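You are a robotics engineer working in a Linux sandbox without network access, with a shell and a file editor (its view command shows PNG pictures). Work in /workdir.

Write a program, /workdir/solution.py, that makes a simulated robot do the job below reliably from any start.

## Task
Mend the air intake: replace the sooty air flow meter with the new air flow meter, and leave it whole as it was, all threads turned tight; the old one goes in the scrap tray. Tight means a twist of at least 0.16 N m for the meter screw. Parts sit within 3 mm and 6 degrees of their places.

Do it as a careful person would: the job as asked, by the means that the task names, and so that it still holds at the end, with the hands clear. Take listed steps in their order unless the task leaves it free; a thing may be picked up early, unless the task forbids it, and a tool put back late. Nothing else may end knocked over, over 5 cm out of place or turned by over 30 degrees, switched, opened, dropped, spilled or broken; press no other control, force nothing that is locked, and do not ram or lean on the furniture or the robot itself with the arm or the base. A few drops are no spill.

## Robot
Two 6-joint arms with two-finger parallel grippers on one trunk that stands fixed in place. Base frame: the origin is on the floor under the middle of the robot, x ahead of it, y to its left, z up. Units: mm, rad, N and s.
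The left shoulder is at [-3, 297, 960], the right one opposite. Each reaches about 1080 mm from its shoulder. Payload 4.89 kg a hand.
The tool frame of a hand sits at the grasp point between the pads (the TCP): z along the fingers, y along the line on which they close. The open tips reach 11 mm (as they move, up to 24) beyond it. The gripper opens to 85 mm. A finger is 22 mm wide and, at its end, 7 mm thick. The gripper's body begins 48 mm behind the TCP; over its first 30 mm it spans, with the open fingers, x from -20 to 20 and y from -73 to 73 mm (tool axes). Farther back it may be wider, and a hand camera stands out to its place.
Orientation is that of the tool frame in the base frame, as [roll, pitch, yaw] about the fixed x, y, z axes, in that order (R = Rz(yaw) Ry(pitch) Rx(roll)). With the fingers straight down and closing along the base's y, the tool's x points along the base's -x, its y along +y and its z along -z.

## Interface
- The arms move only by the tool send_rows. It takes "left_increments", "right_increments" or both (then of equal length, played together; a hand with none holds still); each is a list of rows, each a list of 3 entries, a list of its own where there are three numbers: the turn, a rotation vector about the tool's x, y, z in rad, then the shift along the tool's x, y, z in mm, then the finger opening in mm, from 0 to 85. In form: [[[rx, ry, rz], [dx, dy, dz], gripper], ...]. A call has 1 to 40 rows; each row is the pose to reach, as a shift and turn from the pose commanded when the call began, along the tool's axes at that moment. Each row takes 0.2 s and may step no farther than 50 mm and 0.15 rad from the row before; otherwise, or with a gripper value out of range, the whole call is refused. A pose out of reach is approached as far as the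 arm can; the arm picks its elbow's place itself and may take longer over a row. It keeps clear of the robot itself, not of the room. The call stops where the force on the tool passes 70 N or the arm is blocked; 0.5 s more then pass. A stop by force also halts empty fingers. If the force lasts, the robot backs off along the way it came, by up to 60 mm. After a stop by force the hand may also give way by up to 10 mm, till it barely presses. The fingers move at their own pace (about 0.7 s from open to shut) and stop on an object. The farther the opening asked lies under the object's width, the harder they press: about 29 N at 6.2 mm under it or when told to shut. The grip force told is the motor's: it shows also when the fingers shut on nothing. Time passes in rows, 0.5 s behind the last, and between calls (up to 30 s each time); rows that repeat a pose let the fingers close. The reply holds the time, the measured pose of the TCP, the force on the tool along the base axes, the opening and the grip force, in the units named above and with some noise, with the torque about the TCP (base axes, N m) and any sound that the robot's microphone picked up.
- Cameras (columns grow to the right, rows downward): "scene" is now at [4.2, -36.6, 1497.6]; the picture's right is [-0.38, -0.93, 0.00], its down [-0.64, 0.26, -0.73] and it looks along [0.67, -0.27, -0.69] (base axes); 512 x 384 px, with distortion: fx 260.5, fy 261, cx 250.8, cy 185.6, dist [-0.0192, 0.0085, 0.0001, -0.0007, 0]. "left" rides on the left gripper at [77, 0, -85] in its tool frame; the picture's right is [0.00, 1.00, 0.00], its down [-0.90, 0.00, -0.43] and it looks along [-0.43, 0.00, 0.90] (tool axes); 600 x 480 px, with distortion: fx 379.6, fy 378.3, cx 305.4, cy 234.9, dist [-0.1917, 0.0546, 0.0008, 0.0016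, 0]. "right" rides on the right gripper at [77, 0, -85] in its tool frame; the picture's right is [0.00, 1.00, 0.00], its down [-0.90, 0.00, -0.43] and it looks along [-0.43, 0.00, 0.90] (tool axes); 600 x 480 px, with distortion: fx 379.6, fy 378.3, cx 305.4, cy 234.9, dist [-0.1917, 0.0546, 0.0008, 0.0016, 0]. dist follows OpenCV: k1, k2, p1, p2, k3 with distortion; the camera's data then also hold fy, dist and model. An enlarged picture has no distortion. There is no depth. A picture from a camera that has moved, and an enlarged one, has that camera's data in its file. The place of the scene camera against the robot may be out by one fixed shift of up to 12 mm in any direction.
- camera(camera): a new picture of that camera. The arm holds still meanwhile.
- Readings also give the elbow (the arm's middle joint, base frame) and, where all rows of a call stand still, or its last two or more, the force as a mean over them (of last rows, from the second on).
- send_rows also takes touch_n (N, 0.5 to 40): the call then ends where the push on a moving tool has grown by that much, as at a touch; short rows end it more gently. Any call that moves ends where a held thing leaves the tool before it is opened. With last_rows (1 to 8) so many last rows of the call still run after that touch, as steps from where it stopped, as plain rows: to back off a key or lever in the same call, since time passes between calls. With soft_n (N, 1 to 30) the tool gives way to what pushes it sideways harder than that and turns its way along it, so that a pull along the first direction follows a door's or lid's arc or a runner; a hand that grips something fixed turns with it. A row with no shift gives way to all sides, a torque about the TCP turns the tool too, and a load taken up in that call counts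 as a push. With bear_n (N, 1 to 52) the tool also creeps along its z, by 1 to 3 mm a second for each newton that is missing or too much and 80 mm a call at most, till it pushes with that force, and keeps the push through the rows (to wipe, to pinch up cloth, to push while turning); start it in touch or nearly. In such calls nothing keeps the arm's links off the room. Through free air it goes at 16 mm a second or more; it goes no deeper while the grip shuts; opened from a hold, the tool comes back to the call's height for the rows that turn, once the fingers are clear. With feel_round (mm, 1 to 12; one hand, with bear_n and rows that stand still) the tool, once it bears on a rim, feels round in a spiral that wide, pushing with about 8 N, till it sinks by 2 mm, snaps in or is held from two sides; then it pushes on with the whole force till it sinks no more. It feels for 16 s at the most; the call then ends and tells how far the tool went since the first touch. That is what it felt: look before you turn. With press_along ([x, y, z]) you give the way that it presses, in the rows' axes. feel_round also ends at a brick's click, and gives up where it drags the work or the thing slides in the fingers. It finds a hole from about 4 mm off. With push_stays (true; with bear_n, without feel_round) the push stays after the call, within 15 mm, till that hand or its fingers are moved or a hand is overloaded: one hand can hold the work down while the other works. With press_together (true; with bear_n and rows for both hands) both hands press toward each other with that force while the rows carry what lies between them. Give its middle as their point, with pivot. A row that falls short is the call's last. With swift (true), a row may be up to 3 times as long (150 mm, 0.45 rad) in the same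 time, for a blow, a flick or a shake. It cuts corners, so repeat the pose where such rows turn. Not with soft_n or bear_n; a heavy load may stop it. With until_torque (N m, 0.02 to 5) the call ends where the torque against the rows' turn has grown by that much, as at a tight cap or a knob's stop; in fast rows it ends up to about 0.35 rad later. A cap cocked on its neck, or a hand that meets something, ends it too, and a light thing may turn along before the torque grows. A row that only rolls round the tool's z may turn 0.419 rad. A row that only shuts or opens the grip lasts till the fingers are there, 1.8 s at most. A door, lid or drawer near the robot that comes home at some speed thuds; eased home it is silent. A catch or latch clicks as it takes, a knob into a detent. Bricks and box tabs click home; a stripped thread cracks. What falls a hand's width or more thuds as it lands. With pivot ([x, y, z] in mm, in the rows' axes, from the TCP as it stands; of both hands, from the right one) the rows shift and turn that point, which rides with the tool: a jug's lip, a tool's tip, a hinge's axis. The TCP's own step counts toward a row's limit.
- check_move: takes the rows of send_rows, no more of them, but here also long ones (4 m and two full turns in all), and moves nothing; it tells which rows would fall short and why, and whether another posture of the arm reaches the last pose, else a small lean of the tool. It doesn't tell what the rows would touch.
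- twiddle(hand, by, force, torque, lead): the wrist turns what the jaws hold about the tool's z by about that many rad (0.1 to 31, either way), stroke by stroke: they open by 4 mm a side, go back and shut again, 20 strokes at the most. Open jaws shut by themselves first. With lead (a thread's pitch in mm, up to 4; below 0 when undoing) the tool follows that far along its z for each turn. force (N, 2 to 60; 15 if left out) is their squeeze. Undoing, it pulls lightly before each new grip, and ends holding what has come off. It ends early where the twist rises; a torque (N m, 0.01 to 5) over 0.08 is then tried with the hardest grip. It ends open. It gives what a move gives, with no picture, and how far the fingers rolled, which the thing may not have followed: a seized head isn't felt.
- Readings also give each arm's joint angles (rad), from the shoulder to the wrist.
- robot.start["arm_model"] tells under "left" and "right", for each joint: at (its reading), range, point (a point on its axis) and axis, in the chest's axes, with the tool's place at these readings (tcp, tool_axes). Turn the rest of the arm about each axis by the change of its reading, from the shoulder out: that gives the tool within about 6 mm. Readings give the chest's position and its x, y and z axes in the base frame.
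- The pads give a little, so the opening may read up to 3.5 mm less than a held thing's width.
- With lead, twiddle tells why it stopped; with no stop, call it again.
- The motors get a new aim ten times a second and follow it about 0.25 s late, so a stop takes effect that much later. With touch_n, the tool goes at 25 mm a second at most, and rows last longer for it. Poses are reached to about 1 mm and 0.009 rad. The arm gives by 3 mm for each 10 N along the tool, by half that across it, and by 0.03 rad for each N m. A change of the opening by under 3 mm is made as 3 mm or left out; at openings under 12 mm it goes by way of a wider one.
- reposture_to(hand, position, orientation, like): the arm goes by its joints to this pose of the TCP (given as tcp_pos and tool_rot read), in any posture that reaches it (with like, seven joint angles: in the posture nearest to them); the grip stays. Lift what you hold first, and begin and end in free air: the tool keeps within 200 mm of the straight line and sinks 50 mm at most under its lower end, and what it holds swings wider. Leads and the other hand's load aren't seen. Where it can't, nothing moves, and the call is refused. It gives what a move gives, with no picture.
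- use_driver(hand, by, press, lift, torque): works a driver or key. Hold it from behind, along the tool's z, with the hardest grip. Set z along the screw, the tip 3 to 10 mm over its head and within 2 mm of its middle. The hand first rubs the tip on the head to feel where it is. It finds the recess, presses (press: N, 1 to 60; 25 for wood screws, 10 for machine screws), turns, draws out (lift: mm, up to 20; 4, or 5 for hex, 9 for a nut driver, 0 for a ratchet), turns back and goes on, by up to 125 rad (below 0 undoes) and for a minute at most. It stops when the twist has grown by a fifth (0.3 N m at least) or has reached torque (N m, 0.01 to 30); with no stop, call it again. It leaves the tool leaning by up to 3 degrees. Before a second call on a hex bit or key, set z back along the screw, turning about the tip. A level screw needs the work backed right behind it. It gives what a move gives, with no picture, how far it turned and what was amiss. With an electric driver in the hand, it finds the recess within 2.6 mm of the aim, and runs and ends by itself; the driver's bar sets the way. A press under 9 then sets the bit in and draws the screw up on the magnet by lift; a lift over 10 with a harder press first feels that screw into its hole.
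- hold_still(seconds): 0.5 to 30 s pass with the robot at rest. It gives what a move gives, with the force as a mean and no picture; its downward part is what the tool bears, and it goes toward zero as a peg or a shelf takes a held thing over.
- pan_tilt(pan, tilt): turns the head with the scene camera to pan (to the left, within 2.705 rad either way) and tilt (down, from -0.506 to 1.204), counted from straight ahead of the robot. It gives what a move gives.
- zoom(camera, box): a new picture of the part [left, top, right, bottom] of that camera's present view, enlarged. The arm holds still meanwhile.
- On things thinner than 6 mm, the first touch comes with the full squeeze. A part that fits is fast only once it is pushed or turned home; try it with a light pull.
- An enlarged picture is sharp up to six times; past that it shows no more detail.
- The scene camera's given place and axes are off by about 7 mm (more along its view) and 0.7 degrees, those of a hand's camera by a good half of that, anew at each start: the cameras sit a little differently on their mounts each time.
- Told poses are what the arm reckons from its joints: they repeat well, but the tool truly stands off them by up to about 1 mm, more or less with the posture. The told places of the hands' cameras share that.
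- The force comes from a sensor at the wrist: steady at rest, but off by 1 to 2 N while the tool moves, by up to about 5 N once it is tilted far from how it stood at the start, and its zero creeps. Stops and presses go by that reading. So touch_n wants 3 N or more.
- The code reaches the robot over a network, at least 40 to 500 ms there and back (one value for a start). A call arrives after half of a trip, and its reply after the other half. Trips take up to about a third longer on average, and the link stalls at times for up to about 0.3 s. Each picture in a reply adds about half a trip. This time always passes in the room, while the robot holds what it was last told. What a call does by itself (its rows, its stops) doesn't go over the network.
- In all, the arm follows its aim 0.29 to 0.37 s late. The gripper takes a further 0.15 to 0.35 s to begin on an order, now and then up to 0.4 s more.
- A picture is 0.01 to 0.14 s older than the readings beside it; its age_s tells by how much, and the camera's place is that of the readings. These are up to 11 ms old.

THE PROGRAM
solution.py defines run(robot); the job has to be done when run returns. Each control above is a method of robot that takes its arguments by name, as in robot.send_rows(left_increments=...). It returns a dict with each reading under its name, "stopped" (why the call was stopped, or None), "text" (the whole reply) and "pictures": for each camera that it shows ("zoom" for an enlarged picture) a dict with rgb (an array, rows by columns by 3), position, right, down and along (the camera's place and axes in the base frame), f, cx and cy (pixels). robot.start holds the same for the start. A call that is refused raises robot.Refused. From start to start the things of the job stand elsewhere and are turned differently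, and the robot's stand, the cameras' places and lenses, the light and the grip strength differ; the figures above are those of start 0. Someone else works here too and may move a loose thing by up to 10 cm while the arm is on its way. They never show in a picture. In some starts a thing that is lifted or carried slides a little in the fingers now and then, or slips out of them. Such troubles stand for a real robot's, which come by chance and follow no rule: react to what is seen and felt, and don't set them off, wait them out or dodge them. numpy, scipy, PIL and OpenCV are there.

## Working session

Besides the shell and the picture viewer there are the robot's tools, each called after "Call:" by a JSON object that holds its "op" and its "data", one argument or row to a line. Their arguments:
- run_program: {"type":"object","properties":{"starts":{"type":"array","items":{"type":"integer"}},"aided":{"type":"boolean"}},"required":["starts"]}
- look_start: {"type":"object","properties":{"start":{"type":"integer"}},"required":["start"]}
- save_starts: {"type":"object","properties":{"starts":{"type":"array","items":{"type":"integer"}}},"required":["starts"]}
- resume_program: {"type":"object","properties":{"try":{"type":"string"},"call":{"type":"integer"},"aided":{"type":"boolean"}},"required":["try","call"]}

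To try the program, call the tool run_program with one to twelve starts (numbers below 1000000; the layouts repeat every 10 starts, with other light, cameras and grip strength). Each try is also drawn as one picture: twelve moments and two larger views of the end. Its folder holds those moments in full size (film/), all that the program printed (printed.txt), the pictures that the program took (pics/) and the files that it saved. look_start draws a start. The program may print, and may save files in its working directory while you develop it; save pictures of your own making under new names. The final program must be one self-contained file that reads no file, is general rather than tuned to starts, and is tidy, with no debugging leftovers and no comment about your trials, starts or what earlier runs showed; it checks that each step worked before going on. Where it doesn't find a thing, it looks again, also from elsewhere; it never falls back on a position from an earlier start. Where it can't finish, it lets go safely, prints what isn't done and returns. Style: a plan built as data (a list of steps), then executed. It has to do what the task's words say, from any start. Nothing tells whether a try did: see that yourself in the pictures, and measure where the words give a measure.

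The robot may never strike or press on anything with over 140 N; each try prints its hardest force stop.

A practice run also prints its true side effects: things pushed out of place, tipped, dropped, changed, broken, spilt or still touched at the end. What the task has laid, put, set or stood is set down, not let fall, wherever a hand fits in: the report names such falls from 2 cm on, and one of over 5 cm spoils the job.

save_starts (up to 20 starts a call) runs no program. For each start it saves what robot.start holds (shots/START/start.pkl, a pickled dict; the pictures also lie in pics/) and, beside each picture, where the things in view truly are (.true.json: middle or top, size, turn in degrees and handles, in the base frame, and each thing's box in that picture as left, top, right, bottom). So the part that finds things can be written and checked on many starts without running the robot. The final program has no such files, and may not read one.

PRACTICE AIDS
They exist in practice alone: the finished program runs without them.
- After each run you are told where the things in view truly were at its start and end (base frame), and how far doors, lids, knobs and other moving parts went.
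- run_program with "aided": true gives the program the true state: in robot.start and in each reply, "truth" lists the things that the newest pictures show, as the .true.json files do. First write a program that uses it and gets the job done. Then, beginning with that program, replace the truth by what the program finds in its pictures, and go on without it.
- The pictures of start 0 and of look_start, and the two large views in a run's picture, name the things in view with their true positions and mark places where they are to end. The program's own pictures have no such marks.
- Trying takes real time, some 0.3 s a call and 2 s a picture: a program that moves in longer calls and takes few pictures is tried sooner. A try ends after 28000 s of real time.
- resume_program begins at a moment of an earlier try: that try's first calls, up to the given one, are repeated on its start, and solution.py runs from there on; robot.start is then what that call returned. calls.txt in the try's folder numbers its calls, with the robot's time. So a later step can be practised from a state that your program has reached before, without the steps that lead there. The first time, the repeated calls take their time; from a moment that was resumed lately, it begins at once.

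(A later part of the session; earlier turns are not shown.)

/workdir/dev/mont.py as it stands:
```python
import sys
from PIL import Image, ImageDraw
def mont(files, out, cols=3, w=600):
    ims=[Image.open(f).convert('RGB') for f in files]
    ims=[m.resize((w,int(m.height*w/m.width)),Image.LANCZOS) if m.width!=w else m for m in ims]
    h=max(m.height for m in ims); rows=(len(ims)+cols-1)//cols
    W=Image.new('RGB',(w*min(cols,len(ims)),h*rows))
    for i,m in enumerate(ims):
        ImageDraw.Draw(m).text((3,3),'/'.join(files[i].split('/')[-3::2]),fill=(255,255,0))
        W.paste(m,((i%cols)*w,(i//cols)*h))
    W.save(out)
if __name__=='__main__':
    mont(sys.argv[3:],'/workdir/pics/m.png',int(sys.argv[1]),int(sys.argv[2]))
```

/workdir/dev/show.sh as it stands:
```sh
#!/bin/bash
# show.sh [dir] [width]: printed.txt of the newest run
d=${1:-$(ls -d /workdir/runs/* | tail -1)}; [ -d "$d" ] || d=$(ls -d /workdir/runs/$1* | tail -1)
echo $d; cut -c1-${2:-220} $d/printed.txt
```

```bash
cd /workdir; dev/show.sh 032_start50 200 | sed -n '/==== 4/,/recover/p'; grep -v zoom runs/032_start50/calls.txt | sed -n '40,60p' | cut -c1-250; dev/show.sh 032_start58 200 | sed -n '/==== 6/,/recover/p'
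```

```text
[  49   95.6] ==== 4 choose where to pass the driver
[  49   95.6] ==== 5 bring the left hand there
[  51  102.1] ==== 6 fetch the driver
[  57  111.0] find_loose [driver] -> P([1033.81 -398.02  745.09] y-22.5 t0.1)  cpu 2.4
[  57  111.0]      shares [0.95, 0.89, 0.95, 0.51, 0.51, 0.51]
[  57  111.0] choose_grasp  -> G(w27.0 z[ 0.34 -0.   -0.94] y[0. 1. 0.])  
[  59  116.7]   still_there [driver] -> True  
[  59  116.7]        shares [0.89]
[  60  119.9]   feel [P([1030.41 -396.73  852.16] y157.5 t160.0), 6.00, 5.00] -> -0.47 r p=[1030.5 -396.8  851.7] f=[-0.8 -0.7 -0.8] m=[ 0.12 -0.12  0.05] w=42.0 q5=0.29 
[  61  121.8]   grip [0.00] -> 27.50 r p=[1030.5 -396.7  851.7] f=[-0.6 -0.9 -0.7] m=[ 0.12 -0.14  0.05] w=27.5 q5=0.29 
[  61  121.8] take [driver, G(w27.0 z[ 0.34 -0.   -0.94] y[0. 1. 0.])] -> None  
[  62  125.2] feel [P([1030.45 -396.74  916.96] y157.5 t159.9), 15.00, 5.00] -> 0.76 r p=[1030.4 -397.9  916.2] f=[ 0.  -0.2 -1.9] m=[ 0.05 -0.03  0.  ] w=27.5 q5=0.28 
[  62  125.2]   place_for_load  -> P([425.34  31.5  805.19] y60.0 t0.0)  
[  64  135.1]   feel [P([423.59  28.47 911.81] y-120.0 t160.0), 6.00, 5.00] -> -0.21 r p=[424.2  28.4 911.6] f=[ 0.9  0.4 -1.1] m=[-0.05  0.12  0.08] w=27.5 q5=-0.43 
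[  65  136.6]   grip [0.00] -> 5.50 l p=[425.8  39.9 844.7] f=[ 1.1 -1.1  1.5] m=[ 0.19  0.19 -0.25] w=5.5 q5=-1.40 
[  66  138.2]     grip [41.50] -> 41.60 r p=[424.5  28.5 911.9] f=[ 0.4  0.3 -0.3] m=[-0.03  0.05  0.06] w=41.6 q5=-0.43 
[  67  139.9]   let_go [] -> None  
[  67  139.9] pass_driver [None] -> None  
[  67  139.9] ==== 7 undo the first screw
[  72  151.0] find_near RAISED the right arm does not reach [394.  57. 996.]
[  72  151.0]      shares []
undo the first screw: the right arm does not reach [394.  57. 996.]
[  73  153.1] recover [] -> None  
62 125.2 s send_rows
63 131.5 s send_rows
64 135.1 s send_rows
65 136.6 s send_rows
66 138.2 s send_rows
67 139.9 s send_rows
68 141.1 s hold_still
69 144.1 s send_rows
71 150.1 s send_rows
72 151.0 s send_rows
73 153.1 s hold_still
74 154.3 s hold_still
75 155.2 s send_rows
76 156.2 s send_rows
77 158.3 s hold_still
78 159.5 s hold_still
79 160.4 s send_rows
80 161.4 s send_rows
81 163.5 s hold_still
82 164.7 s hold_still
83 165.6 s send_rows
[  51  124.6] ==== 6 fetch the driver
[  57  137.2] find_loose [driver] -> P([1007.41 -249.2   744.62] y-39.8 t0.5)  cpu 2.3
[  57  137.2]      shares [0.73, 0.73, 0.6, 0.55, 0.48, 0.55]
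[  57  137.2] choose_grasp  -> G(w27.0 z[ 0.13  0.22 -0.97] y[-0.87  0.5   0.  ])  
[  59  142.8]   still_there [driver] -> True  
[  59  142.8]        shares [0.96]
[  60  146.8]   feel [P([1005.39 -249.51  850.78] y-159.7 t165.4), 6.00, 5.00] -> -0.48 r p=[1005.3 -249.1  850.3] f=[0.5 1.4 0.4] m=[-0.19  0.08 -0.04] w=42.1 q5=-0.32 
[  61  148.7]   grip [0.00] -> 26.90 r p=[1005.3 -249.3  850.6] f=[0.6 0.5 1.1] m=[-0.11  0.07 -0.02] w=26.9 q5=-0.33 
[  61  148.7] take [driver, G(w27.0 z[ 0.13  0.22 -0.97] y[-0.87  0.5   0.  ])] -> None  
[  62  152.5] feel [P([1005.35 -249.38  915.65] y-159.7 t165.4), 15.00, 5.00] -> 0.25 r p=[1005.2 -249.4  915.4] f=[ 0.2  0.5 -0.7] m=[-0.05  0.01 -0.03] w=26.9 q5=-0.33 
[  62  152.5]   place_for_load  -> P([524.98 166.8  804.7 ] y0.0 t0.0)  
[  64  161.2]   feel [P([523.64 164.49 910.37] y-120.0 t165.0), 6.00, 5.00] -> 0.53 r p=[523.6 163.7 910.9] f=[1.2 0.4 0.2] m=[-0.07  0.16  0.02] w=26.9 q5=-0.35 
[  65  163.3]   grip [0.00] -> 5.50 l p=[525.1 174.1 845. ] f=[ 3.3  1.1 -2.1] m=[-0.24  0.11 -0.33] w=5.5 q5=-2.08 
[  66  165.1]     grip [40.90] -> 41.00 r p=[523.4 163.7 910.8] f=[1.5 0.3 0.9] m=[-0.06  0.19  0.03] w=41.0 q5=-0.35 
[  67  167.2]   let_go [] -> None  
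[  67  167.2] pass_driver [None] -> None  
[  67  167.2] ==== 7 undo the first screw
[  72  178.6] find_near [driver] -> P([524.99 166.27 805.05] y-3.2 t0.2)  
[  72  178.6]      shares [0.82]
[  72  178.6] choose_grasp  -> G(w27.0 z[ 0. -0. -1.] y[0. 1. 0.])  
[  74  181.8]   still_there [driver] -> True  
[  74  181.8]        shares [0.82]
[  75  185.8]   feel [P([525.28 165.95 909.62] y176.8 t179.8), 6.00, 5.00] -> -0.62 r p=[525.1 165.6 909. ] f=[0.6 0.1 1.4] m=[-0.02  0.09  0.  ] w=41.0 q5=0.77 
[  76  187.6]   grip [0.00] -> 27.30 r p=[525.3 165.8 909.3] f=[1.5 0.1 1.6] m=[0.33 0.09 0.02] w=27.3 q5=0.77 
[  76  187.6] take [driver, G(w27.0 z[ 0. -0. -1.] y[0. 1. 0.])] -> None  
[  77  189.6] grip [40.00] -> 40.20 l p=[524.9 173.9 844.8] f=[ 3.1  1.5 -2. ] m=[-0.28  0.16 -0.4 ] w=40.2 q5=-2.08 
[  78  193.3] feel [P([525.25 165.85 974.42] y176.8 t179.7), 15.00, 5.00] -> 0.72 r p=[525.2 165.8 973.7] f=[-0.2  0.4 -0.1] m=[-0.05 -0.02 -0.02] w=27.3 q5=0.77 
[  81  195.9] inspect_driver [] -> [P([  0.89   0.59 104.26] y179.7 t179.5), 0.95]  
[  84  209.0] stroke [[ 798.75 -247.95  846.12], -4.71, 12] -> 13.85 r p=[ 799.  -247.3  949.4] f=[-0.8 -2.6 11.3] m=[-0.23  0.11  0.01] w=26.9 q5=-2.35 
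[  86  217.7] stroke [[ 798.75 -247.95  846.12], -4.71, 12] -> 17.14 r p=[ 798.3 -247.1  952.7] f=[-1.9 -1.4 10.5] m=[-0.18  0.13 -0.01] w=26.9 q5=-2.36 
[  88  226.5] stroke [[ 798.75 -247.95  846.12], -4.71, 12] -> 18.44 r p=[ 798.  -247.3  954. ] f=[-1.2  0.   9.3] m=[-0.04  0.36 -0.01] w=26.9 q5=-2.35 
[  90  235.2] stroke [[ 798.75 -247.95  846.12], -4.71, 12] -> 19.14 r p=[ 798.1 -246.9  954.7] f=[-1.9 -0.6  9.6] m=[ 0.03  0.2  -0.02] w=26.9 q5=-2.35 
[  92  243.9] stroke [[ 798.75 -247.95  846.12], -4.71, 12] -> 18.84 r p=[ 798.4 -246.5  954.4] f=[-1.1  0.2  9. ] m=[-0.04  0.16 -0.02] w=26.9 q5=-2.36 
[  94  252.9] stroke [[ 798.75 -247.95  846.12], -4.71, 12] -> 19.44 r p=[ 798.5 -246.4  955. ] f=[-1.1 -0.8  8.5] m=[ 0.    0.24 -0.02] w=26.9 q5=-2.35 
[  96  261.5] stroke [[ 798.75 -247.95  846.12], -4.71, 12] -> 19.94 r p=[ 798.  -246.9  955.5] f=[-3.1 -0.6  8.7] m=[-0.01  0.3  -0.01] w=26.9 q5=-2.36 
[  98  270.3] stroke [[ 798.75 -247.95  846.12], -4.71, 12] -> 20.74 r p=[ 798.1 -247.   956.3] f=[-1.8 -0.6  8.6] m=[ 0.01  0.05 -0.03] w=26.9 q5=-2.36 
[ 100  279.1] stroke [[ 798.75 -247.95  846.12], -4.71, 12] -> 22.44 r p=[ 798.6 -247.1  958. ] f=[ 0.6 -0.3  9.4] m=[-0.03 -0.12  0.  ] w=26.9 q5=-2.35 
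[ 102  287.9] stroke [[ 798.75 -247.95  846.12], -4.71, 12] -> 18.84 r p=[ 800.  -248.4  954.4] f=[ 1.8 -2.4  6.4] m=[ 0.06 -0.05 -0.92] w=30.4 q5=-2.33 
[ 105  294.2] feel [P([ 799.82 -247.7   984.35] y-45.2 t179.9), 22.00, 3.00] -> 3.36 r p=[ 798.5 -247.4  981. ] f=[ 0.6  0.1 -0.9] m=[-0.01  0.09  0.  ] w=30.4 q5=-2.30 
undo the first screw: the driver came off the screw
[ 106  296.7] recover [] -> None  
```

```bash
cd /workdir; python3 dev/mont.py 3 500 $(ls runs/032_start50/film/*.png | tail -2) $(ls runs/032_start58/film/*.png | tail -2) $(ls runs/032_start58/pics/*.png | tail -2)
```

```text
(no output)
```

View /workdir/pics/m.png

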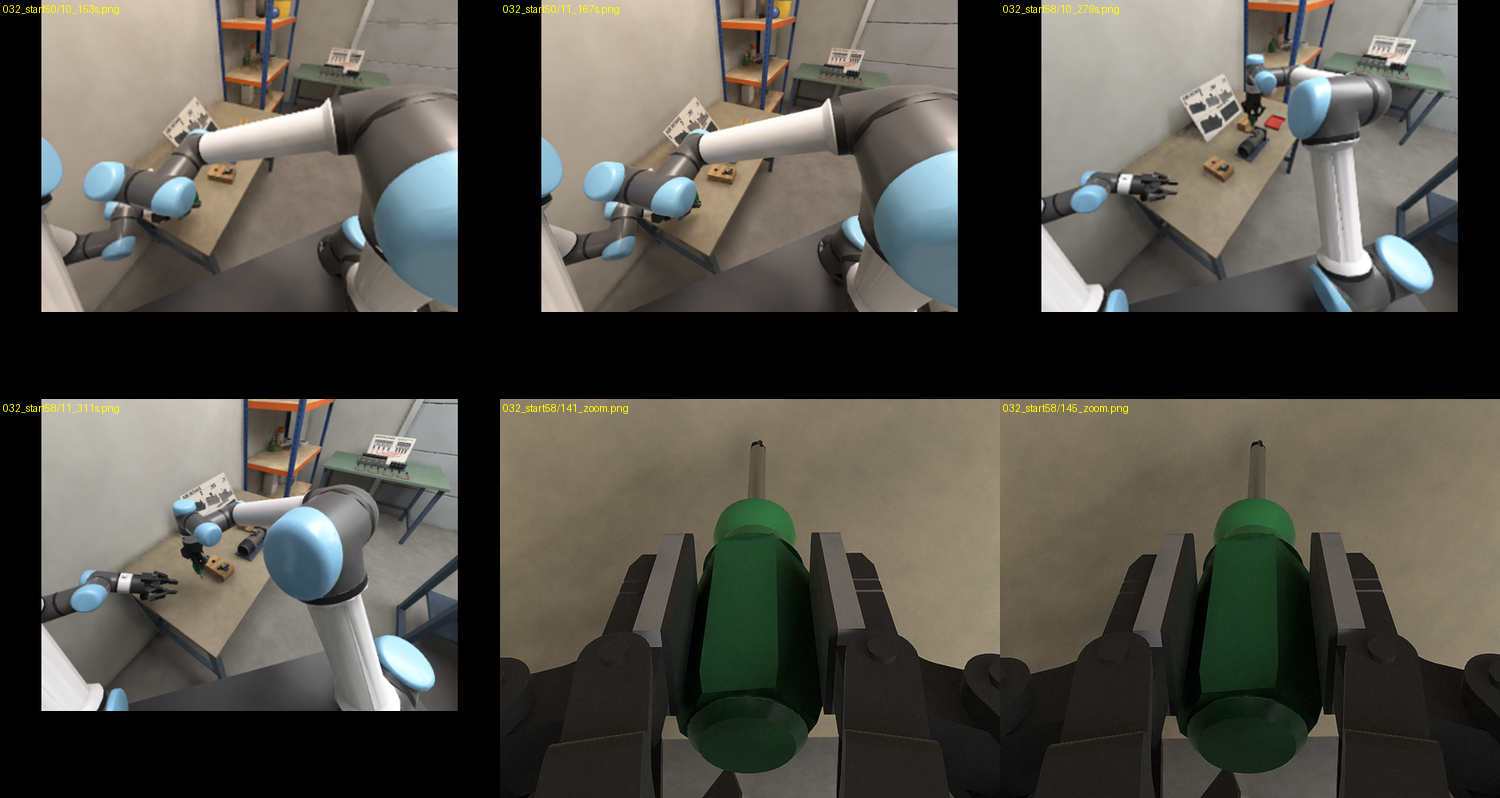

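```bash
cd /workdir/dev; ls -la; wc -l p*.py; ls /workdir/runs | tail -20
```

```text
total 55240
drwxr-xr-x 3 agent agent     4096 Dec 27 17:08 .
drwxr-xr-x 7 agent agent     4096 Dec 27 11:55 ..
-rw-r--r-- 1 agent agent     3524 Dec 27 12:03 base.py
-rw-r--r-- 1 agent agent      795 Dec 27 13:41 build.py
-rw-r--r-- 1 agent agent      758 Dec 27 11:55 e1.py
-rw-r--r-- 1 agent agent     1171 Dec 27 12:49 e10.py
-rw-r--r-- 1 agent agent     2214 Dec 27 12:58 e11.py
-rw-r--r-- 1 agent agent     3181 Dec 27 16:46 e12.py
-rw-r--r-- 1 agent agent      982 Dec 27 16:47 e13.py
-rw-r--r-- 1 agent agent     6771 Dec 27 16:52 e14.py
-rw-r--r-- 1 agent agent      622 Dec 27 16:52 e15.py
-rw-r--r-- 1 agent agent     2862 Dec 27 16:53 e16.py
-rw-r--r-- 1 agent agent      493 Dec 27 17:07 e17.py
-rw-r--r-- 1 agent agent     3088 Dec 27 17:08 e18.py
-rw-r--r-- 1 agent agent      499 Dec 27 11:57 e2.py
-rw-r--r-- 1 agent agent     1134 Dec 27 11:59 e3.py
-rw-r--r-- 1 agent agent     1726 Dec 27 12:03 e4.py
-rw-r--r-- 1 agent agent      934 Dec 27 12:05 e5.py
-rw-r--r-- 1 agent agent      789 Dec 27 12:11 e6.py
-rw-r--r-- 1 agent agent     1499 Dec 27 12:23 e7.py
-rw-r--r-- 1 agent agent     1075 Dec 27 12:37 e8.py
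-rw-r--r-- 1 agent agent     1533 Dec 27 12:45 e9.py
-rw-r--r-- 1 agent agent      303 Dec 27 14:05 ed.py
-rw-r--r-- 1 agent agent      483 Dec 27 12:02 kin2.py
-rw-r--r-- 1 agent agent     2142 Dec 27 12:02 kin_test.py
-rw-r--r-- 1 agent agent     3020 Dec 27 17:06 lib.py
-rw-r--r-- 1 agent agent      634 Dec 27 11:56 mont.py
-rw-r--r-- 1 agent agent      176 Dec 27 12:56 mount16.npy
-rw-r--r-- 1 agent agent      176 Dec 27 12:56 mount2.npy
-rw-r--r-- 1 agent agent      176 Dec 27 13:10 mount20.npy
-rw-r--r-- 1 agent agent      176 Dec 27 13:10 mount21.npy
-rw-r--r-- 1 agent agent      176 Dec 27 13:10 mount22.npy
-rw-r--r-- 1 agent agent      176 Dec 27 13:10 mount23.npy
-rw-r--r-- 1 agent agent      176 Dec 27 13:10 mount24.npy
-rw-r--r-- 1 agent agent      176 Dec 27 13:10 mount25.npy
-rw-r--r-- 1 agent agent      176 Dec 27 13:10 mount26.npy
-rw-r--r-- 1 agent agent      176 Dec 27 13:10 mount27.npy
-rw-r--r-- 1 agent agent      176 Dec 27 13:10 mount28.npy
-rw-r--r-- 1 agent agent      176 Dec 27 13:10 mount29.npy
-rw-r--r-- 1 agent agent      176 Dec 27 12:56 mount4.npy
-rw-r--r-- 1 agent agent      176 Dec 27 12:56 mount5.npy
drwxr-xr-x 2 agent agent     4096 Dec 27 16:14 old
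-rw-r--r-- 1 agent agent      320 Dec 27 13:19 p00_head.py
-rw-r--r-- 1 agent agent    10874 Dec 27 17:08 p10_arm.py
-rw-r--r-- 1 agent agent     8330 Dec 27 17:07 p20_view.py
-rw-r--r-- 1 agent agent     1829 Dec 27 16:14 p25_eye.py
-rw-r--r-- 1 agent agent    14243 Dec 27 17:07 p30_shape.py
-rw-r--r-- 1 agent agent     7501 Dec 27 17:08 p35_things.py
-rw-r--r-- 1 agent agent     7364 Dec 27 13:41 p40_room.py
-rw-r--r-- 1 agent agent    22209 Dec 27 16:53 p50_sight.py
-rw-r--r-- 1 agent agent    15060 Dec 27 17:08 p60_job.py
-rw-r--r-- 1 agent agent     6254 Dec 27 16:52 p62_driver.py
-rw-r--r-- 1 agent agent     7923 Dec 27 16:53 p64_screws.py
-rw-r--r-- 1 agent agent     1972 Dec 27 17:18 p90_plan.py
-rw-r--r-- 1 agent agent      288 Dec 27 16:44 pose_029_start42.pkl
-rw-r--r-- 1 agent agent      288 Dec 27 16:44 pose_029_start43.pkl
-rwxr-xr-x 1 agent agent      207 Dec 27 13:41 show.sh
-rw-r--r-- 1 agent agent     1093 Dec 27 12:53 t1.py
-rw-r--r-- 1 agent agent     1094 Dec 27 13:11 t10.py
-rw-r--r-- 1 agent agent     2987 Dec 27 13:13 t11.py
-rw-r--r-- 1 agent agent     2424 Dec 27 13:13 t12.py
-rw-r--r-- 1 agent agent     1219 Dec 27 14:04 t13.py
-rw-r--r-- 1 agent agent      538 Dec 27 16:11 t14.py
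-rw-r--r-- 1 agent agent     1536 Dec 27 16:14 t15.py
-rw-r--r-- 1 agent agent      499 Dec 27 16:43 t16.py
-rw-r--r-- 1 agent agent     1597 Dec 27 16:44 t17.py
-rw-r--r-- 1 agent agent      794 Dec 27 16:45 t18.py
-rw-r--r-- 1 agent agent     1391 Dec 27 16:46 t19.py
-rw-r--r-- 1 agent agent     1366 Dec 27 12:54 t2.py
-rw-r--r-- 1 agent agent      813 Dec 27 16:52 t20.py
-rw-r--r-- 1 agent agent      667 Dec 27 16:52 t21.py
-rw-r--r-- 1 agent agent      822 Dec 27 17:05 t22.py
-rw-r--r-- 1 agent agent      226 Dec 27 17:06 t23.py
-rw-r--r-- 1 agent agent     2141 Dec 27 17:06 t24.py
-rw-r--r-- 1 agent agent     1657 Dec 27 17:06 t25.py
-rw-r--r-- 1 agent agent      704 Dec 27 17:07 t26.py
-rw-r--r-- 1 agent agent     1047 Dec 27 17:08 t27.py
-rw-r--r-- 1 agent agent     1324 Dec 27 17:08 t28.py
-rw-r--r-- 1 agent agent     2390 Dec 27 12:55 t3.py
-rw-r--r-- 1 agent agent      879 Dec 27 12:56 t4.py
-rw-r--r-- 1 agent agent      289 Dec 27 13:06 t5.py
-rw-r--r-- 1 agent agent     1080 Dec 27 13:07 t6.py
-rw-r--r-- 1 agent agent     1591 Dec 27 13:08 t7.py
-rw-r--r-- 1 agent agent     1831 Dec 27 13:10 t8.py
-rw-r--r-- 1 agent agent      407 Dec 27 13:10 t9.py
-rw-r--r-- 1 agent agent 56106004 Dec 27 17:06 triples.pkl
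-rw-r--r-- 1 agent agent     1975 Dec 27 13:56 x1.py
-rw-r--r-- 1 agent agent      536 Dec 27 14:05 x2.py
-rw-r--r-- 1 agent agent      951 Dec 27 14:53 x3.py
-rw-r--r-- 1 agent agent      668 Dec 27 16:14 x4.py
-rw-r--r-- 1 agent agent     6081 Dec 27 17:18 xdev.py
-rw-r--r-- 1 agent agent     2785 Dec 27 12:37 xtra.py
    12 p00_head.py
   281 p10_arm.py
   192 p20_view.py
    41 p25_eye.py
   280 p30_shape.py
   140 p35_things.py
   150 p40_room.py
   402 p50_sight.py
   306 p60_job.py
   123 p62_driver.py
   159 p64_screws.py
    51 p90_plan.py
  2137 total
029_start41
029_start42
029_start43
030_start40
030_start42
030_start43
030_start44
030_start46
030_start47
030_start48
030_start49
031_start44
031_start48
031_start54
032_start50
032_start52
032_start53
032_start57
032_start58
032_start59
```

```bash
cd /workdir/dev; cat p00_head.py p10_arm.py
```

```text
"""Replace the sooty air flow meter of the air intake with the new one."""
import collections
import functools
import itertools
import math

import cv2
import numpy as np
from scipy import ndimage
from scipy.optimize import least_squares
from scipy.spatial import ConvexHull
from scipy.spatial.transform import Rotation


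# ---------------------------------------------------------------- geometry

UP = np.array([0.0, 0.0, 1.0])
CAMERA_AT = np.array([77.0, 0.0, -85.0])
GIVE = 0.3  # mm that an arm gives along the tool for each N


class Trouble(Exception):
    """A step did not work out."""


class Cramped(Trouble):
    """The fingers cannot get round a thing."""


class Slipped(Trouble):
    """The thing in the fingers has left them, at about the given pose."""

    def __init__(self, name, pose):
        super().__init__(f"the {name} slipped out of the fingers")
        self.name, self.pose = name, pose


def unit(v):
    v = np.asarray(v, float)
    return v / np.linalg.norm(v)


def turn(vector):
    return Rotation.from_rotvec(vector).as_matrix()


def turn_of(matrix):
    return Rotation.from_matrix(matrix).as_rotvec()


def rz(angle):
    return turn([0.0, 0.0, angle])


def heading(yaw):
    return np.array([math.cos(yaw), math.sin(yaw), 0.0])


def yaw_of(v):
    return math.atan2(v[1], v[0])


def wrap(angle, period=2 * math.pi):
    return (angle + period / 2) % period - period / 2


def flat(v):
    return np.array([v[0], v[1], 0.0])


def at_height(p, z):
    return np.array([p[0], p[1], z])


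def facing(yaw, lean=0.0):
    """Tool axes with the fingers down, leaning towards yaw, and the camera behind them."""
    return rz(yaw + math.pi) @ np.diag([1.0, -1.0, -1.0]) @ turn([0.0, -lean, 0.0])


def finger_reach(width):
    """How far the finger tips stand beyond the TCP at this opening."""
    return 24.0 - 57.15 + math.sqrt(57.15 ** 2 - (width / 2 - 6.5) ** 2)


class Pose:
    """Where a thing is: its origin and its axes."""

    def __init__(self, p, R=None):
        self.p, self.R = np.array(p, float), np.eye(3) if R is None else np.array(R, float)

    def __call__(self, points):
        return np.asarray(points, float) @ self.R.T + self.p

    def __matmul__(self, other):
        return Pose(self(other.p), self.R @ other.R)

    def inverse(self):
        return Pose(-self.p @ self.R, self.R.T)

    @property
    def yaw(self):
        return yaw_of(self.R[:, 0])

    @property
    def tilt(self):
        return math.acos(min(1.0, max(-1.0, self.R[2, 2])))

    def moved(self, shift):
        return Pose(self.p + shift, self.R)

    def backed(self, distance):
        """The same pose, that far back along its own z."""
        return self.moved(-distance * self.R[:, 2])


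class Chain:
    """Kinematics of one arm, from the model that the robot gives."""

    def __init__(self, model, chest, axes):
        self.used = [i for i, a in enumerate(model["axis"]) if np.linalg.norm(a) > 0.5]
        self.zero = np.array(model["at"])[self.used]
        self.range = np.array(model["range"])[self.used]
        self.points = np.array(model["point"])[self.used] @ axes + chest
        self.axes = np.array([unit(model["axis"][i]) for i in self.used]) @ axes
        self.tcp = np.array(model["tcp"]) @ axes + chest
        self.tool = Rotation.from_matrix(axes.T @ np.array(model["tool_axes"]).T).as_matrix()
        self.roll_sign = math.copysign(1.0, self.axes[5] @ self.tool[:, 2])
        self.span = np.linalg.norm(np.diff(np.vstack([self.points[1:], self.tcp]), axis=0), axis=1).sum()

    def forward(self, q):
        turns = turn(self.axes * (q - self.zero)[:, None])
        R, t, points, axes = np.eye(3), np.zeros(3), [], []
        for point, axis, step in zip(self.points, self.axes, turns):
            points.append(R @ point + t)
            axes.append(R @ axis)
            t = t + R @ (point - step @ point)
            R = R @ step
        return R @ self.tcp + t, R @ self.tool, np.array(points), np.array(axes)

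    def solve(self, tool, q):
        """Joint angles near q for a pose, or None. The last joint is left unbounded."""
        low, high = self.range[:, 0].copy(), self.range[:, 1].copy()
        low[2], low[5], high[5] = 0.12, -20.0, 20.0
        q = np.clip(q, low, high)
        for _ in range(40):
            here, axes_now, points, axes = self.forward(q)
            miss = np.r_[tool.p - here, 300 * turn_of(tool.R @ axes_now.T)]
            if np.linalg.norm(miss) < 0.3:
                return q
            J = np.c_[np.cross(axes, here - points), 300 * axes].T
            step = np.linalg.solve(J.T @ J + 25 * np.eye(6), J.T @ miss)
            q = np.clip(q + step * min(1.0, 0.4 / np.abs(step).max()), low, high)
        return None

    def allows(self, q, margin=0.04):
        return q is not None and np.all(q > self.range[:, 0] + margin) and np.all(q < self.range[:, 1] - margin)

    def posture(self, tool):
        """Joint angles for a pose in the usual elbow-up posture, or None if out of reach."""
        if np.linalg.norm(tool.p - self.points[1]) > self.span:
            return None
        q = self.solve(tool, self.zero)
        if q is not None:
            q[5] = wrap(q[5])
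        return q if self.allows(q, 0.08) else None

    def line(self, start, q, goal):
        """A straight move as a function of 0 to 1, rolled the way round that the last joint
        allows, and the angle that it turns through."""
        z = start.R.T @ goal.R[:, 2]
        swing = np.cross(UP, z)
        swing *= math.atan2(np.linalg.norm(swing), z[2]) / max(np.linalg.norm(swing), 1e-9)
        roll = turn_of((start.R @ turn(swing)).T @ goal.R)[2]

        def along(s):
            return Pose(start.p + s * (goal.p - start.p), start.R @ turn(s * swing) @ rz(s * roll))

        if abs(q[5]) + abs(roll) + np.linalg.norm(swing) > 2.0:
            for s in (0.25, 0.5, 0.75, 1.0):
                solved = self.solve(along(s), q)
                q = q if solved is None else solved
            if abs(q[5]) > math.pi:
                roll -= math.copysign(2 * math.pi, q[5]) * self.roll_sign
        return along, math.hypot(np.linalg.norm(swing), roll)


# ---------------------------------------------------------------- one arm

class Arm:
    """One arm with its gripper: moves in base coordinates and keeps the newest readings."""

    def __init__(self, robot, side):
        self.robot, self.side = robot, side
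        start = robot.start
        self.chain = Chain(start["arm_model"][side], np.array(start["chest position"], float),
                           np.array(start["chest axes"], float))
        self.base = flat(self.chain.points[0])
        self.read(start)
        self.opening = min(85.0, self.width)
        self.aim, self.landings = self.tool, 1
        self.load = self.stopped = None

    def read(self, reply):
        self.tool = Pose(reply[self.side + "_tcp_pos"],
                         Rotation.from_euler("xyz", reply[self.side + "_tool_rot"]).as_matrix())
        self.force = np.array(reply[self.side + "_contact_force"], float)
        self.moment = np.array(reply[self.side + "_moment"], float)
        self.width = float(reply[self.side + "_width"])
        self.q = np.array(reply[self.side + "_joint angles"], float)[self.chain.used]
        return reply

    @property
    def roll(self):
        """How far the last joint has turned the tool about its z."""
        return self.chain.roll_sign * self.q[5]

    def call(self, name, **arguments):
        """Use a control that moves this arm; raises Slipped if its load has gone."""
        try:
            reply = self.read(getattr(self.robot, name)(**arguments))
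        except self.robot.Refused as refusal:
            raise Trouble(f"the robot refused {name}: {refusal}")
        self.aim, self.landings, self.stopped = self.tool, 1, reply["stopped"]
        self.check_load()
        return reply

    def check_load(self):
        if self.load and self.width < 0.6 * self.load.width:
            lost, self.load = self.load, None
            raise Slipped(lost.name, self.tool @ lost.in_hand)

    def send(self, rows, **options):
        """Play rows of (turn, shift) in the tool's axes. Each call lands a little off its aim,
        so the commanded pose is tracked as a running mean of the landings."""
        aim, landings = self.aim @ Pose(rows[-1][1], turn(rows[-1][0])), self.landings
        rows = [[[float(x) for x in r], [float(x) for x in d], self.opening] for r, d in rows]
        reply = self.call("send_rows", **{self.side + "_increments": rows}, **options)
        off, twist = self.tool.p - aim.p, turn_of(aim.R.T @ self.tool.R)
        if reply["stopped"]:
            return reply
        if "bear_n" in options:
            self.aim, self.landings = aim.backed(-(off - GIVE * self.force) @ aim.R[:, 2]), landings
        elif np.linalg.norm(off) < 1.6 and np.linalg.norm(twist) < 0.025:
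            self.landings = min(landings + 1, 4)
            self.aim = Pose(aim.p + off / self.landings, aim.R @ turn(twist / self.landings))
        return reply

    def move(self, *goals, step=45.0, pace=0.14, **options):
        """Go along straight lines through some poses; returns why it stopped, or None."""
        poses, start, q = [], self.aim, self.q
        for goal in goals:
            along, angle = self.chain.line(start, q, goal)
            n = max(1, math.ceil(max(np.linalg.norm(goal.p - start.p) / step, angle / pace)))
            poses += [along(k / n) for k in range(1, n + 1)]
            start, q = goal, self.chain.posture(goal)
            q = self.q if q is None else q
        while poses:
            rows = [self.aim.inverse() @ pose for pose in poses[:40]]
            poses = poses[40:]
            stopped = self.send([(turn_of(row.R), row.p) for row in rows], **options)["stopped"]
            if stopped:
                return stopped
        return None

    def go(self, *goals, **options):
        """A move through free air, which has to arrive."""
        for way in (goals, goals[-1:]):
            stopped = self.move(*way, **options)
            if stopped:
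                raise Trouble(f"the {self.side} arm was stopped: {stopped}")
            miss = goals[-1].inverse() @ self.tool
            if np.linalg.norm(miss.p) < 2.5 and np.linalg.norm(turn_of(miss.R)) < 0.03:
                return
            if np.linalg.norm(miss.p) > 30.0 or np.linalg.norm(turn_of(miss.R)) > 0.3:
                break
        raise Trouble(f"the {self.side} arm does not reach {np.round(goals[-1].p)}")

    def feel(self, goal, force=5.0, step=3.0):
        """Go towards a pose till something is touched; returns how far short it stopped."""
        start = self.tool.p
        self.move(goal, step=step, touch_n=force)
        return float((goal.p - self.tool.p) @ unit(goal.p - start))

    def grip(self, opening):
        self.opening = float(opening)
        self.send([(np.zeros(3), np.zeros(3))])
        return self.width

    def rest(self, seconds=0.5):
        """The mean force while the robot stands still."""
        self.read(self.robot.hold_still(seconds=seconds))
        self.check_load()
        return self.force
```

```bash
cd /workdir/dev; cat p40_room.py
```

```text
# ---------------------------------------------------------------- keeping clear of things

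def hand_balls(opening):
    """Groups of balls (x, y, z, radius) in the tool's axes that cover fingers, body and camera."""
    half = min(opening, 85.0) / 2
    tip = finger_reach(2 * half)
    fingers = [[(x, s * (half + y), tip - z, 0) for x in (-11, 0, 11) for y in (0, 7.5) for z in (0, 10, 20, 30)]
               + [(0, s * (half + 13), tip - 44, 13), (0, s * (half + 15), tip - 62, 15)] for s in (-1, 1)]
    body = [(0, y, -68, 21) for y in (-half - 10, -20, 0, 20, half + 10)] + [(0, 0, -110, 40), (0, 0, -150, 42)]
    others = [body, [(82, 0, -97, 27), (50, 0, -120, 25)], [(0, 0, -195, 42), (0, 0, -245, 50)]]
    return [np.array(group, float) for group in fingers + others]


def round_balls(balls):
    """A convex part round some balls."""
    ways = np.array([w for w in itertools.product((-1, 0, 1), repeat=3) if any(w)], float)
    ways /= np.linalg.norm(ways, axis=1, keepdims=True)
    return (balls[:, None, :3] + balls[:, None, 3:] * ways).reshape(-1, 3)


def hand_parts(tool, opening):
    return [tool(round_balls(group)) for group in hand_balls(opening)]


def arm_balls(arm, q):
    """Balls in the room that cover an arm's wrist and forearm."""
    joints = arm.chain.forward(q)[2]
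    line = np.vstack([np.linspace(joints[4], joints[3], 3), np.linspace(joints[3], joints[2], 6)[1:]])
    return np.c_[line, np.full(len(line), 52.0)]


class Room:
    """The things whose places are known, and ways for the arms between them."""

    def __init__(self):
        self.things = {}

    def __getitem__(self, name):
        return self.things[name].pose

    def __contains__(self, name):
        return name in self.things

    def put(self, name, pose, parts=None):
        self.things[name] = Solid(parts or KINDS[name].parts, pose)

    def put_arm(self, arm):
        balls = arm_balls(arm, arm.q)
        parts = hand_parts(arm.tool, arm.width) + [round_balls(balls[:3]), round_balls(balls[2:])]
        self.put(arm.side + " arm", Pose(np.zeros(3)), parts)

    def remove(self, name):
        self.things.pop(name, None)

    def others(self, *names):
        return [solid for name, solid in self.things.items() if name not in names]

    def gap(self, balls, skip=()):
        return min([(solid.distance(balls[:, :3]) - balls[:, 3]).min() for solid in self.others(*skip)] + [200.0])

    def hand_gap(self, tool, opening, skip=()):
        balls = np.vstack(hand_balls(opening))
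        return self.gap(np.c_[tool(balls[:, :3]), balls[:, 3]], skip)

    def clearance(self, arm, tool, opening=None, skip=(), q=None, loaded=True):
        """The least gap that an arm and its load keep at a pose; -inf if it is out of reach."""
        gap = self.hand_gap(tool, max(arm.opening, arm.width) if opening is None else opening, skip)
        if loaded and arm.load:
            points = (tool @ arm.load.in_hand)(arm.load.points)
            gap = min(gap, self.gap(np.c_[points, np.zeros(len(points))], skip))
        if gap < -5.0:
            return gap
        q = arm.chain.posture(tool) if q is None else q
        return -math.inf if q is None else min(gap, self.gap(arm_balls(arm, q), skip))

    def passes(self, arm, goals, least):
        """Whether an arm gets through some poses on straight lines, keeping that clear."""
        start, q = arm.aim, arm.q
        for goal in goals:
            along, angle = arm.chain.line(start, q, goal)
            n = max(1, math.ceil(max(np.linalg.norm(goal.p - start.p) / 18.0, angle / 0.15)))
            for k in range(1, n + 1):
                q = arm.chain.solve(along(k / n), q)
                if not arm.chain.allows(q, 0.01) or self.clearance(arm, along(k / n), q=q) < least:
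                    return False
            start = goal
        return True

    def ways(self, arm, goal):
        """Ways to a pose, the simplest first: straight, over the top, or by way of the arm's front."""
        def raised(tool, height):
            tool = Pose(at_height(tool.p, max(height, tool.p[2])), tool.R)
            for _ in range(10):
                if arm.chain.posture(tool) is not None:
                    break
                tool = tool.moved(15.0 * unit(flat(arm.base - tool.p)))
            return tool

        yield [goal]
        level = self["bench"].p[2] if "bench" in self else arm.aim.p[2] - 200.0
        for upright in (False, True):
            for height in level + np.array([150.0, 200.0, 260.0, 320.0]):
                way = [raised(arm.aim, height), raised(goal, height), goal]
                if upright:
                    middle = flat(way[0].p + way[1].p) / 2 - arm.base
                    near = arm.base + min(np.linalg.norm(middle), 680.0) * unit(middle)
                    way.insert(1, Pose(at_height(near, height), facing(yaw_of(middle))))
                yield way

    def travel(self, arm, goal, opening=None):
        """Take an arm to a pose through free air."""
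        if opening is not None and abs(opening - arm.opening) > 0.5:
            arm.opening = float(opening)
        ends = min(self.clearance(arm, arm.aim, q=arm.q), self.clearance(arm, goal))
        if ends == -math.inf:
            raise Trouble(f"the {arm.side} arm cannot reach {np.round(goal.p)}")
        for least in (18.0, 8.0):
            for way in self.ways(arm, goal):
                if self.passes(arm, way, min(least, ends - 1.0)):
                    return arm.go(*way, step=32.0 if arm.load else 45.0)
        raise Trouble(f"there is no clear way for the {arm.side} arm to {np.round(goal.p)}")

    def stances(self, arm, target, distance, pitch, count, upright=False, skip=()):
        """Tool poses from which the hand's camera sees a point from ways as unlike as may be,
        about pitch away from straight down."""
        outward, options = yaw_of(target - arm.base), []
        screens = [solid for solid in self.others(*skip) if solid.distance(target[None])[0] > 3.0]
        for swing, more, farther in itertools.product(np.radians(np.arange(-150, 151, 30)), (0.0, 0.25, 0.5), (0.0, 50.0)):
            ray = math.sin(pitch + more) * heading(outward + swing) - math.cos(pitch + more) * UP
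            axes = facing(outward + swing, more if upright else pitch + more - math.radians(14))
            camera = target - (distance + farther) * ray
            if not any(solid.hides(camera, target[None])[0] for solid in screens):
                cost = (1.5 if upright else 0.7) * more + farther / 400 + 0.01 * abs(swing)
                options.append((Pose(camera - axes @ CAMERA_AT, axes), ray, cost, swing))
        chosen = []
        while options and len(chosen) < count:
            def worth(option):
                if chosen:
                    return min(np.linalg.norm(option[1] - c[1]) for c in chosen) - 1.5 * option[2]
                return -option[2] - 0.05 * abs(abs(option[3]) - (count > 1) * math.pi / 2)

            option = options.pop(max(range(len(options)), key=lambda k: worth(options[k])))
            if self.clearance(arm, option[0]) > 18.0:
                chosen.append(option)
        chosen.sort(key=lambda option: option[3])
        if chosen and np.trace(arm.aim.R.T @ chosen[-1][0].R) > np.trace(arm.aim.R.T @ chosen[0][0].R):
            chosen.reverse()
        return [option[0] for option in chosen]
```

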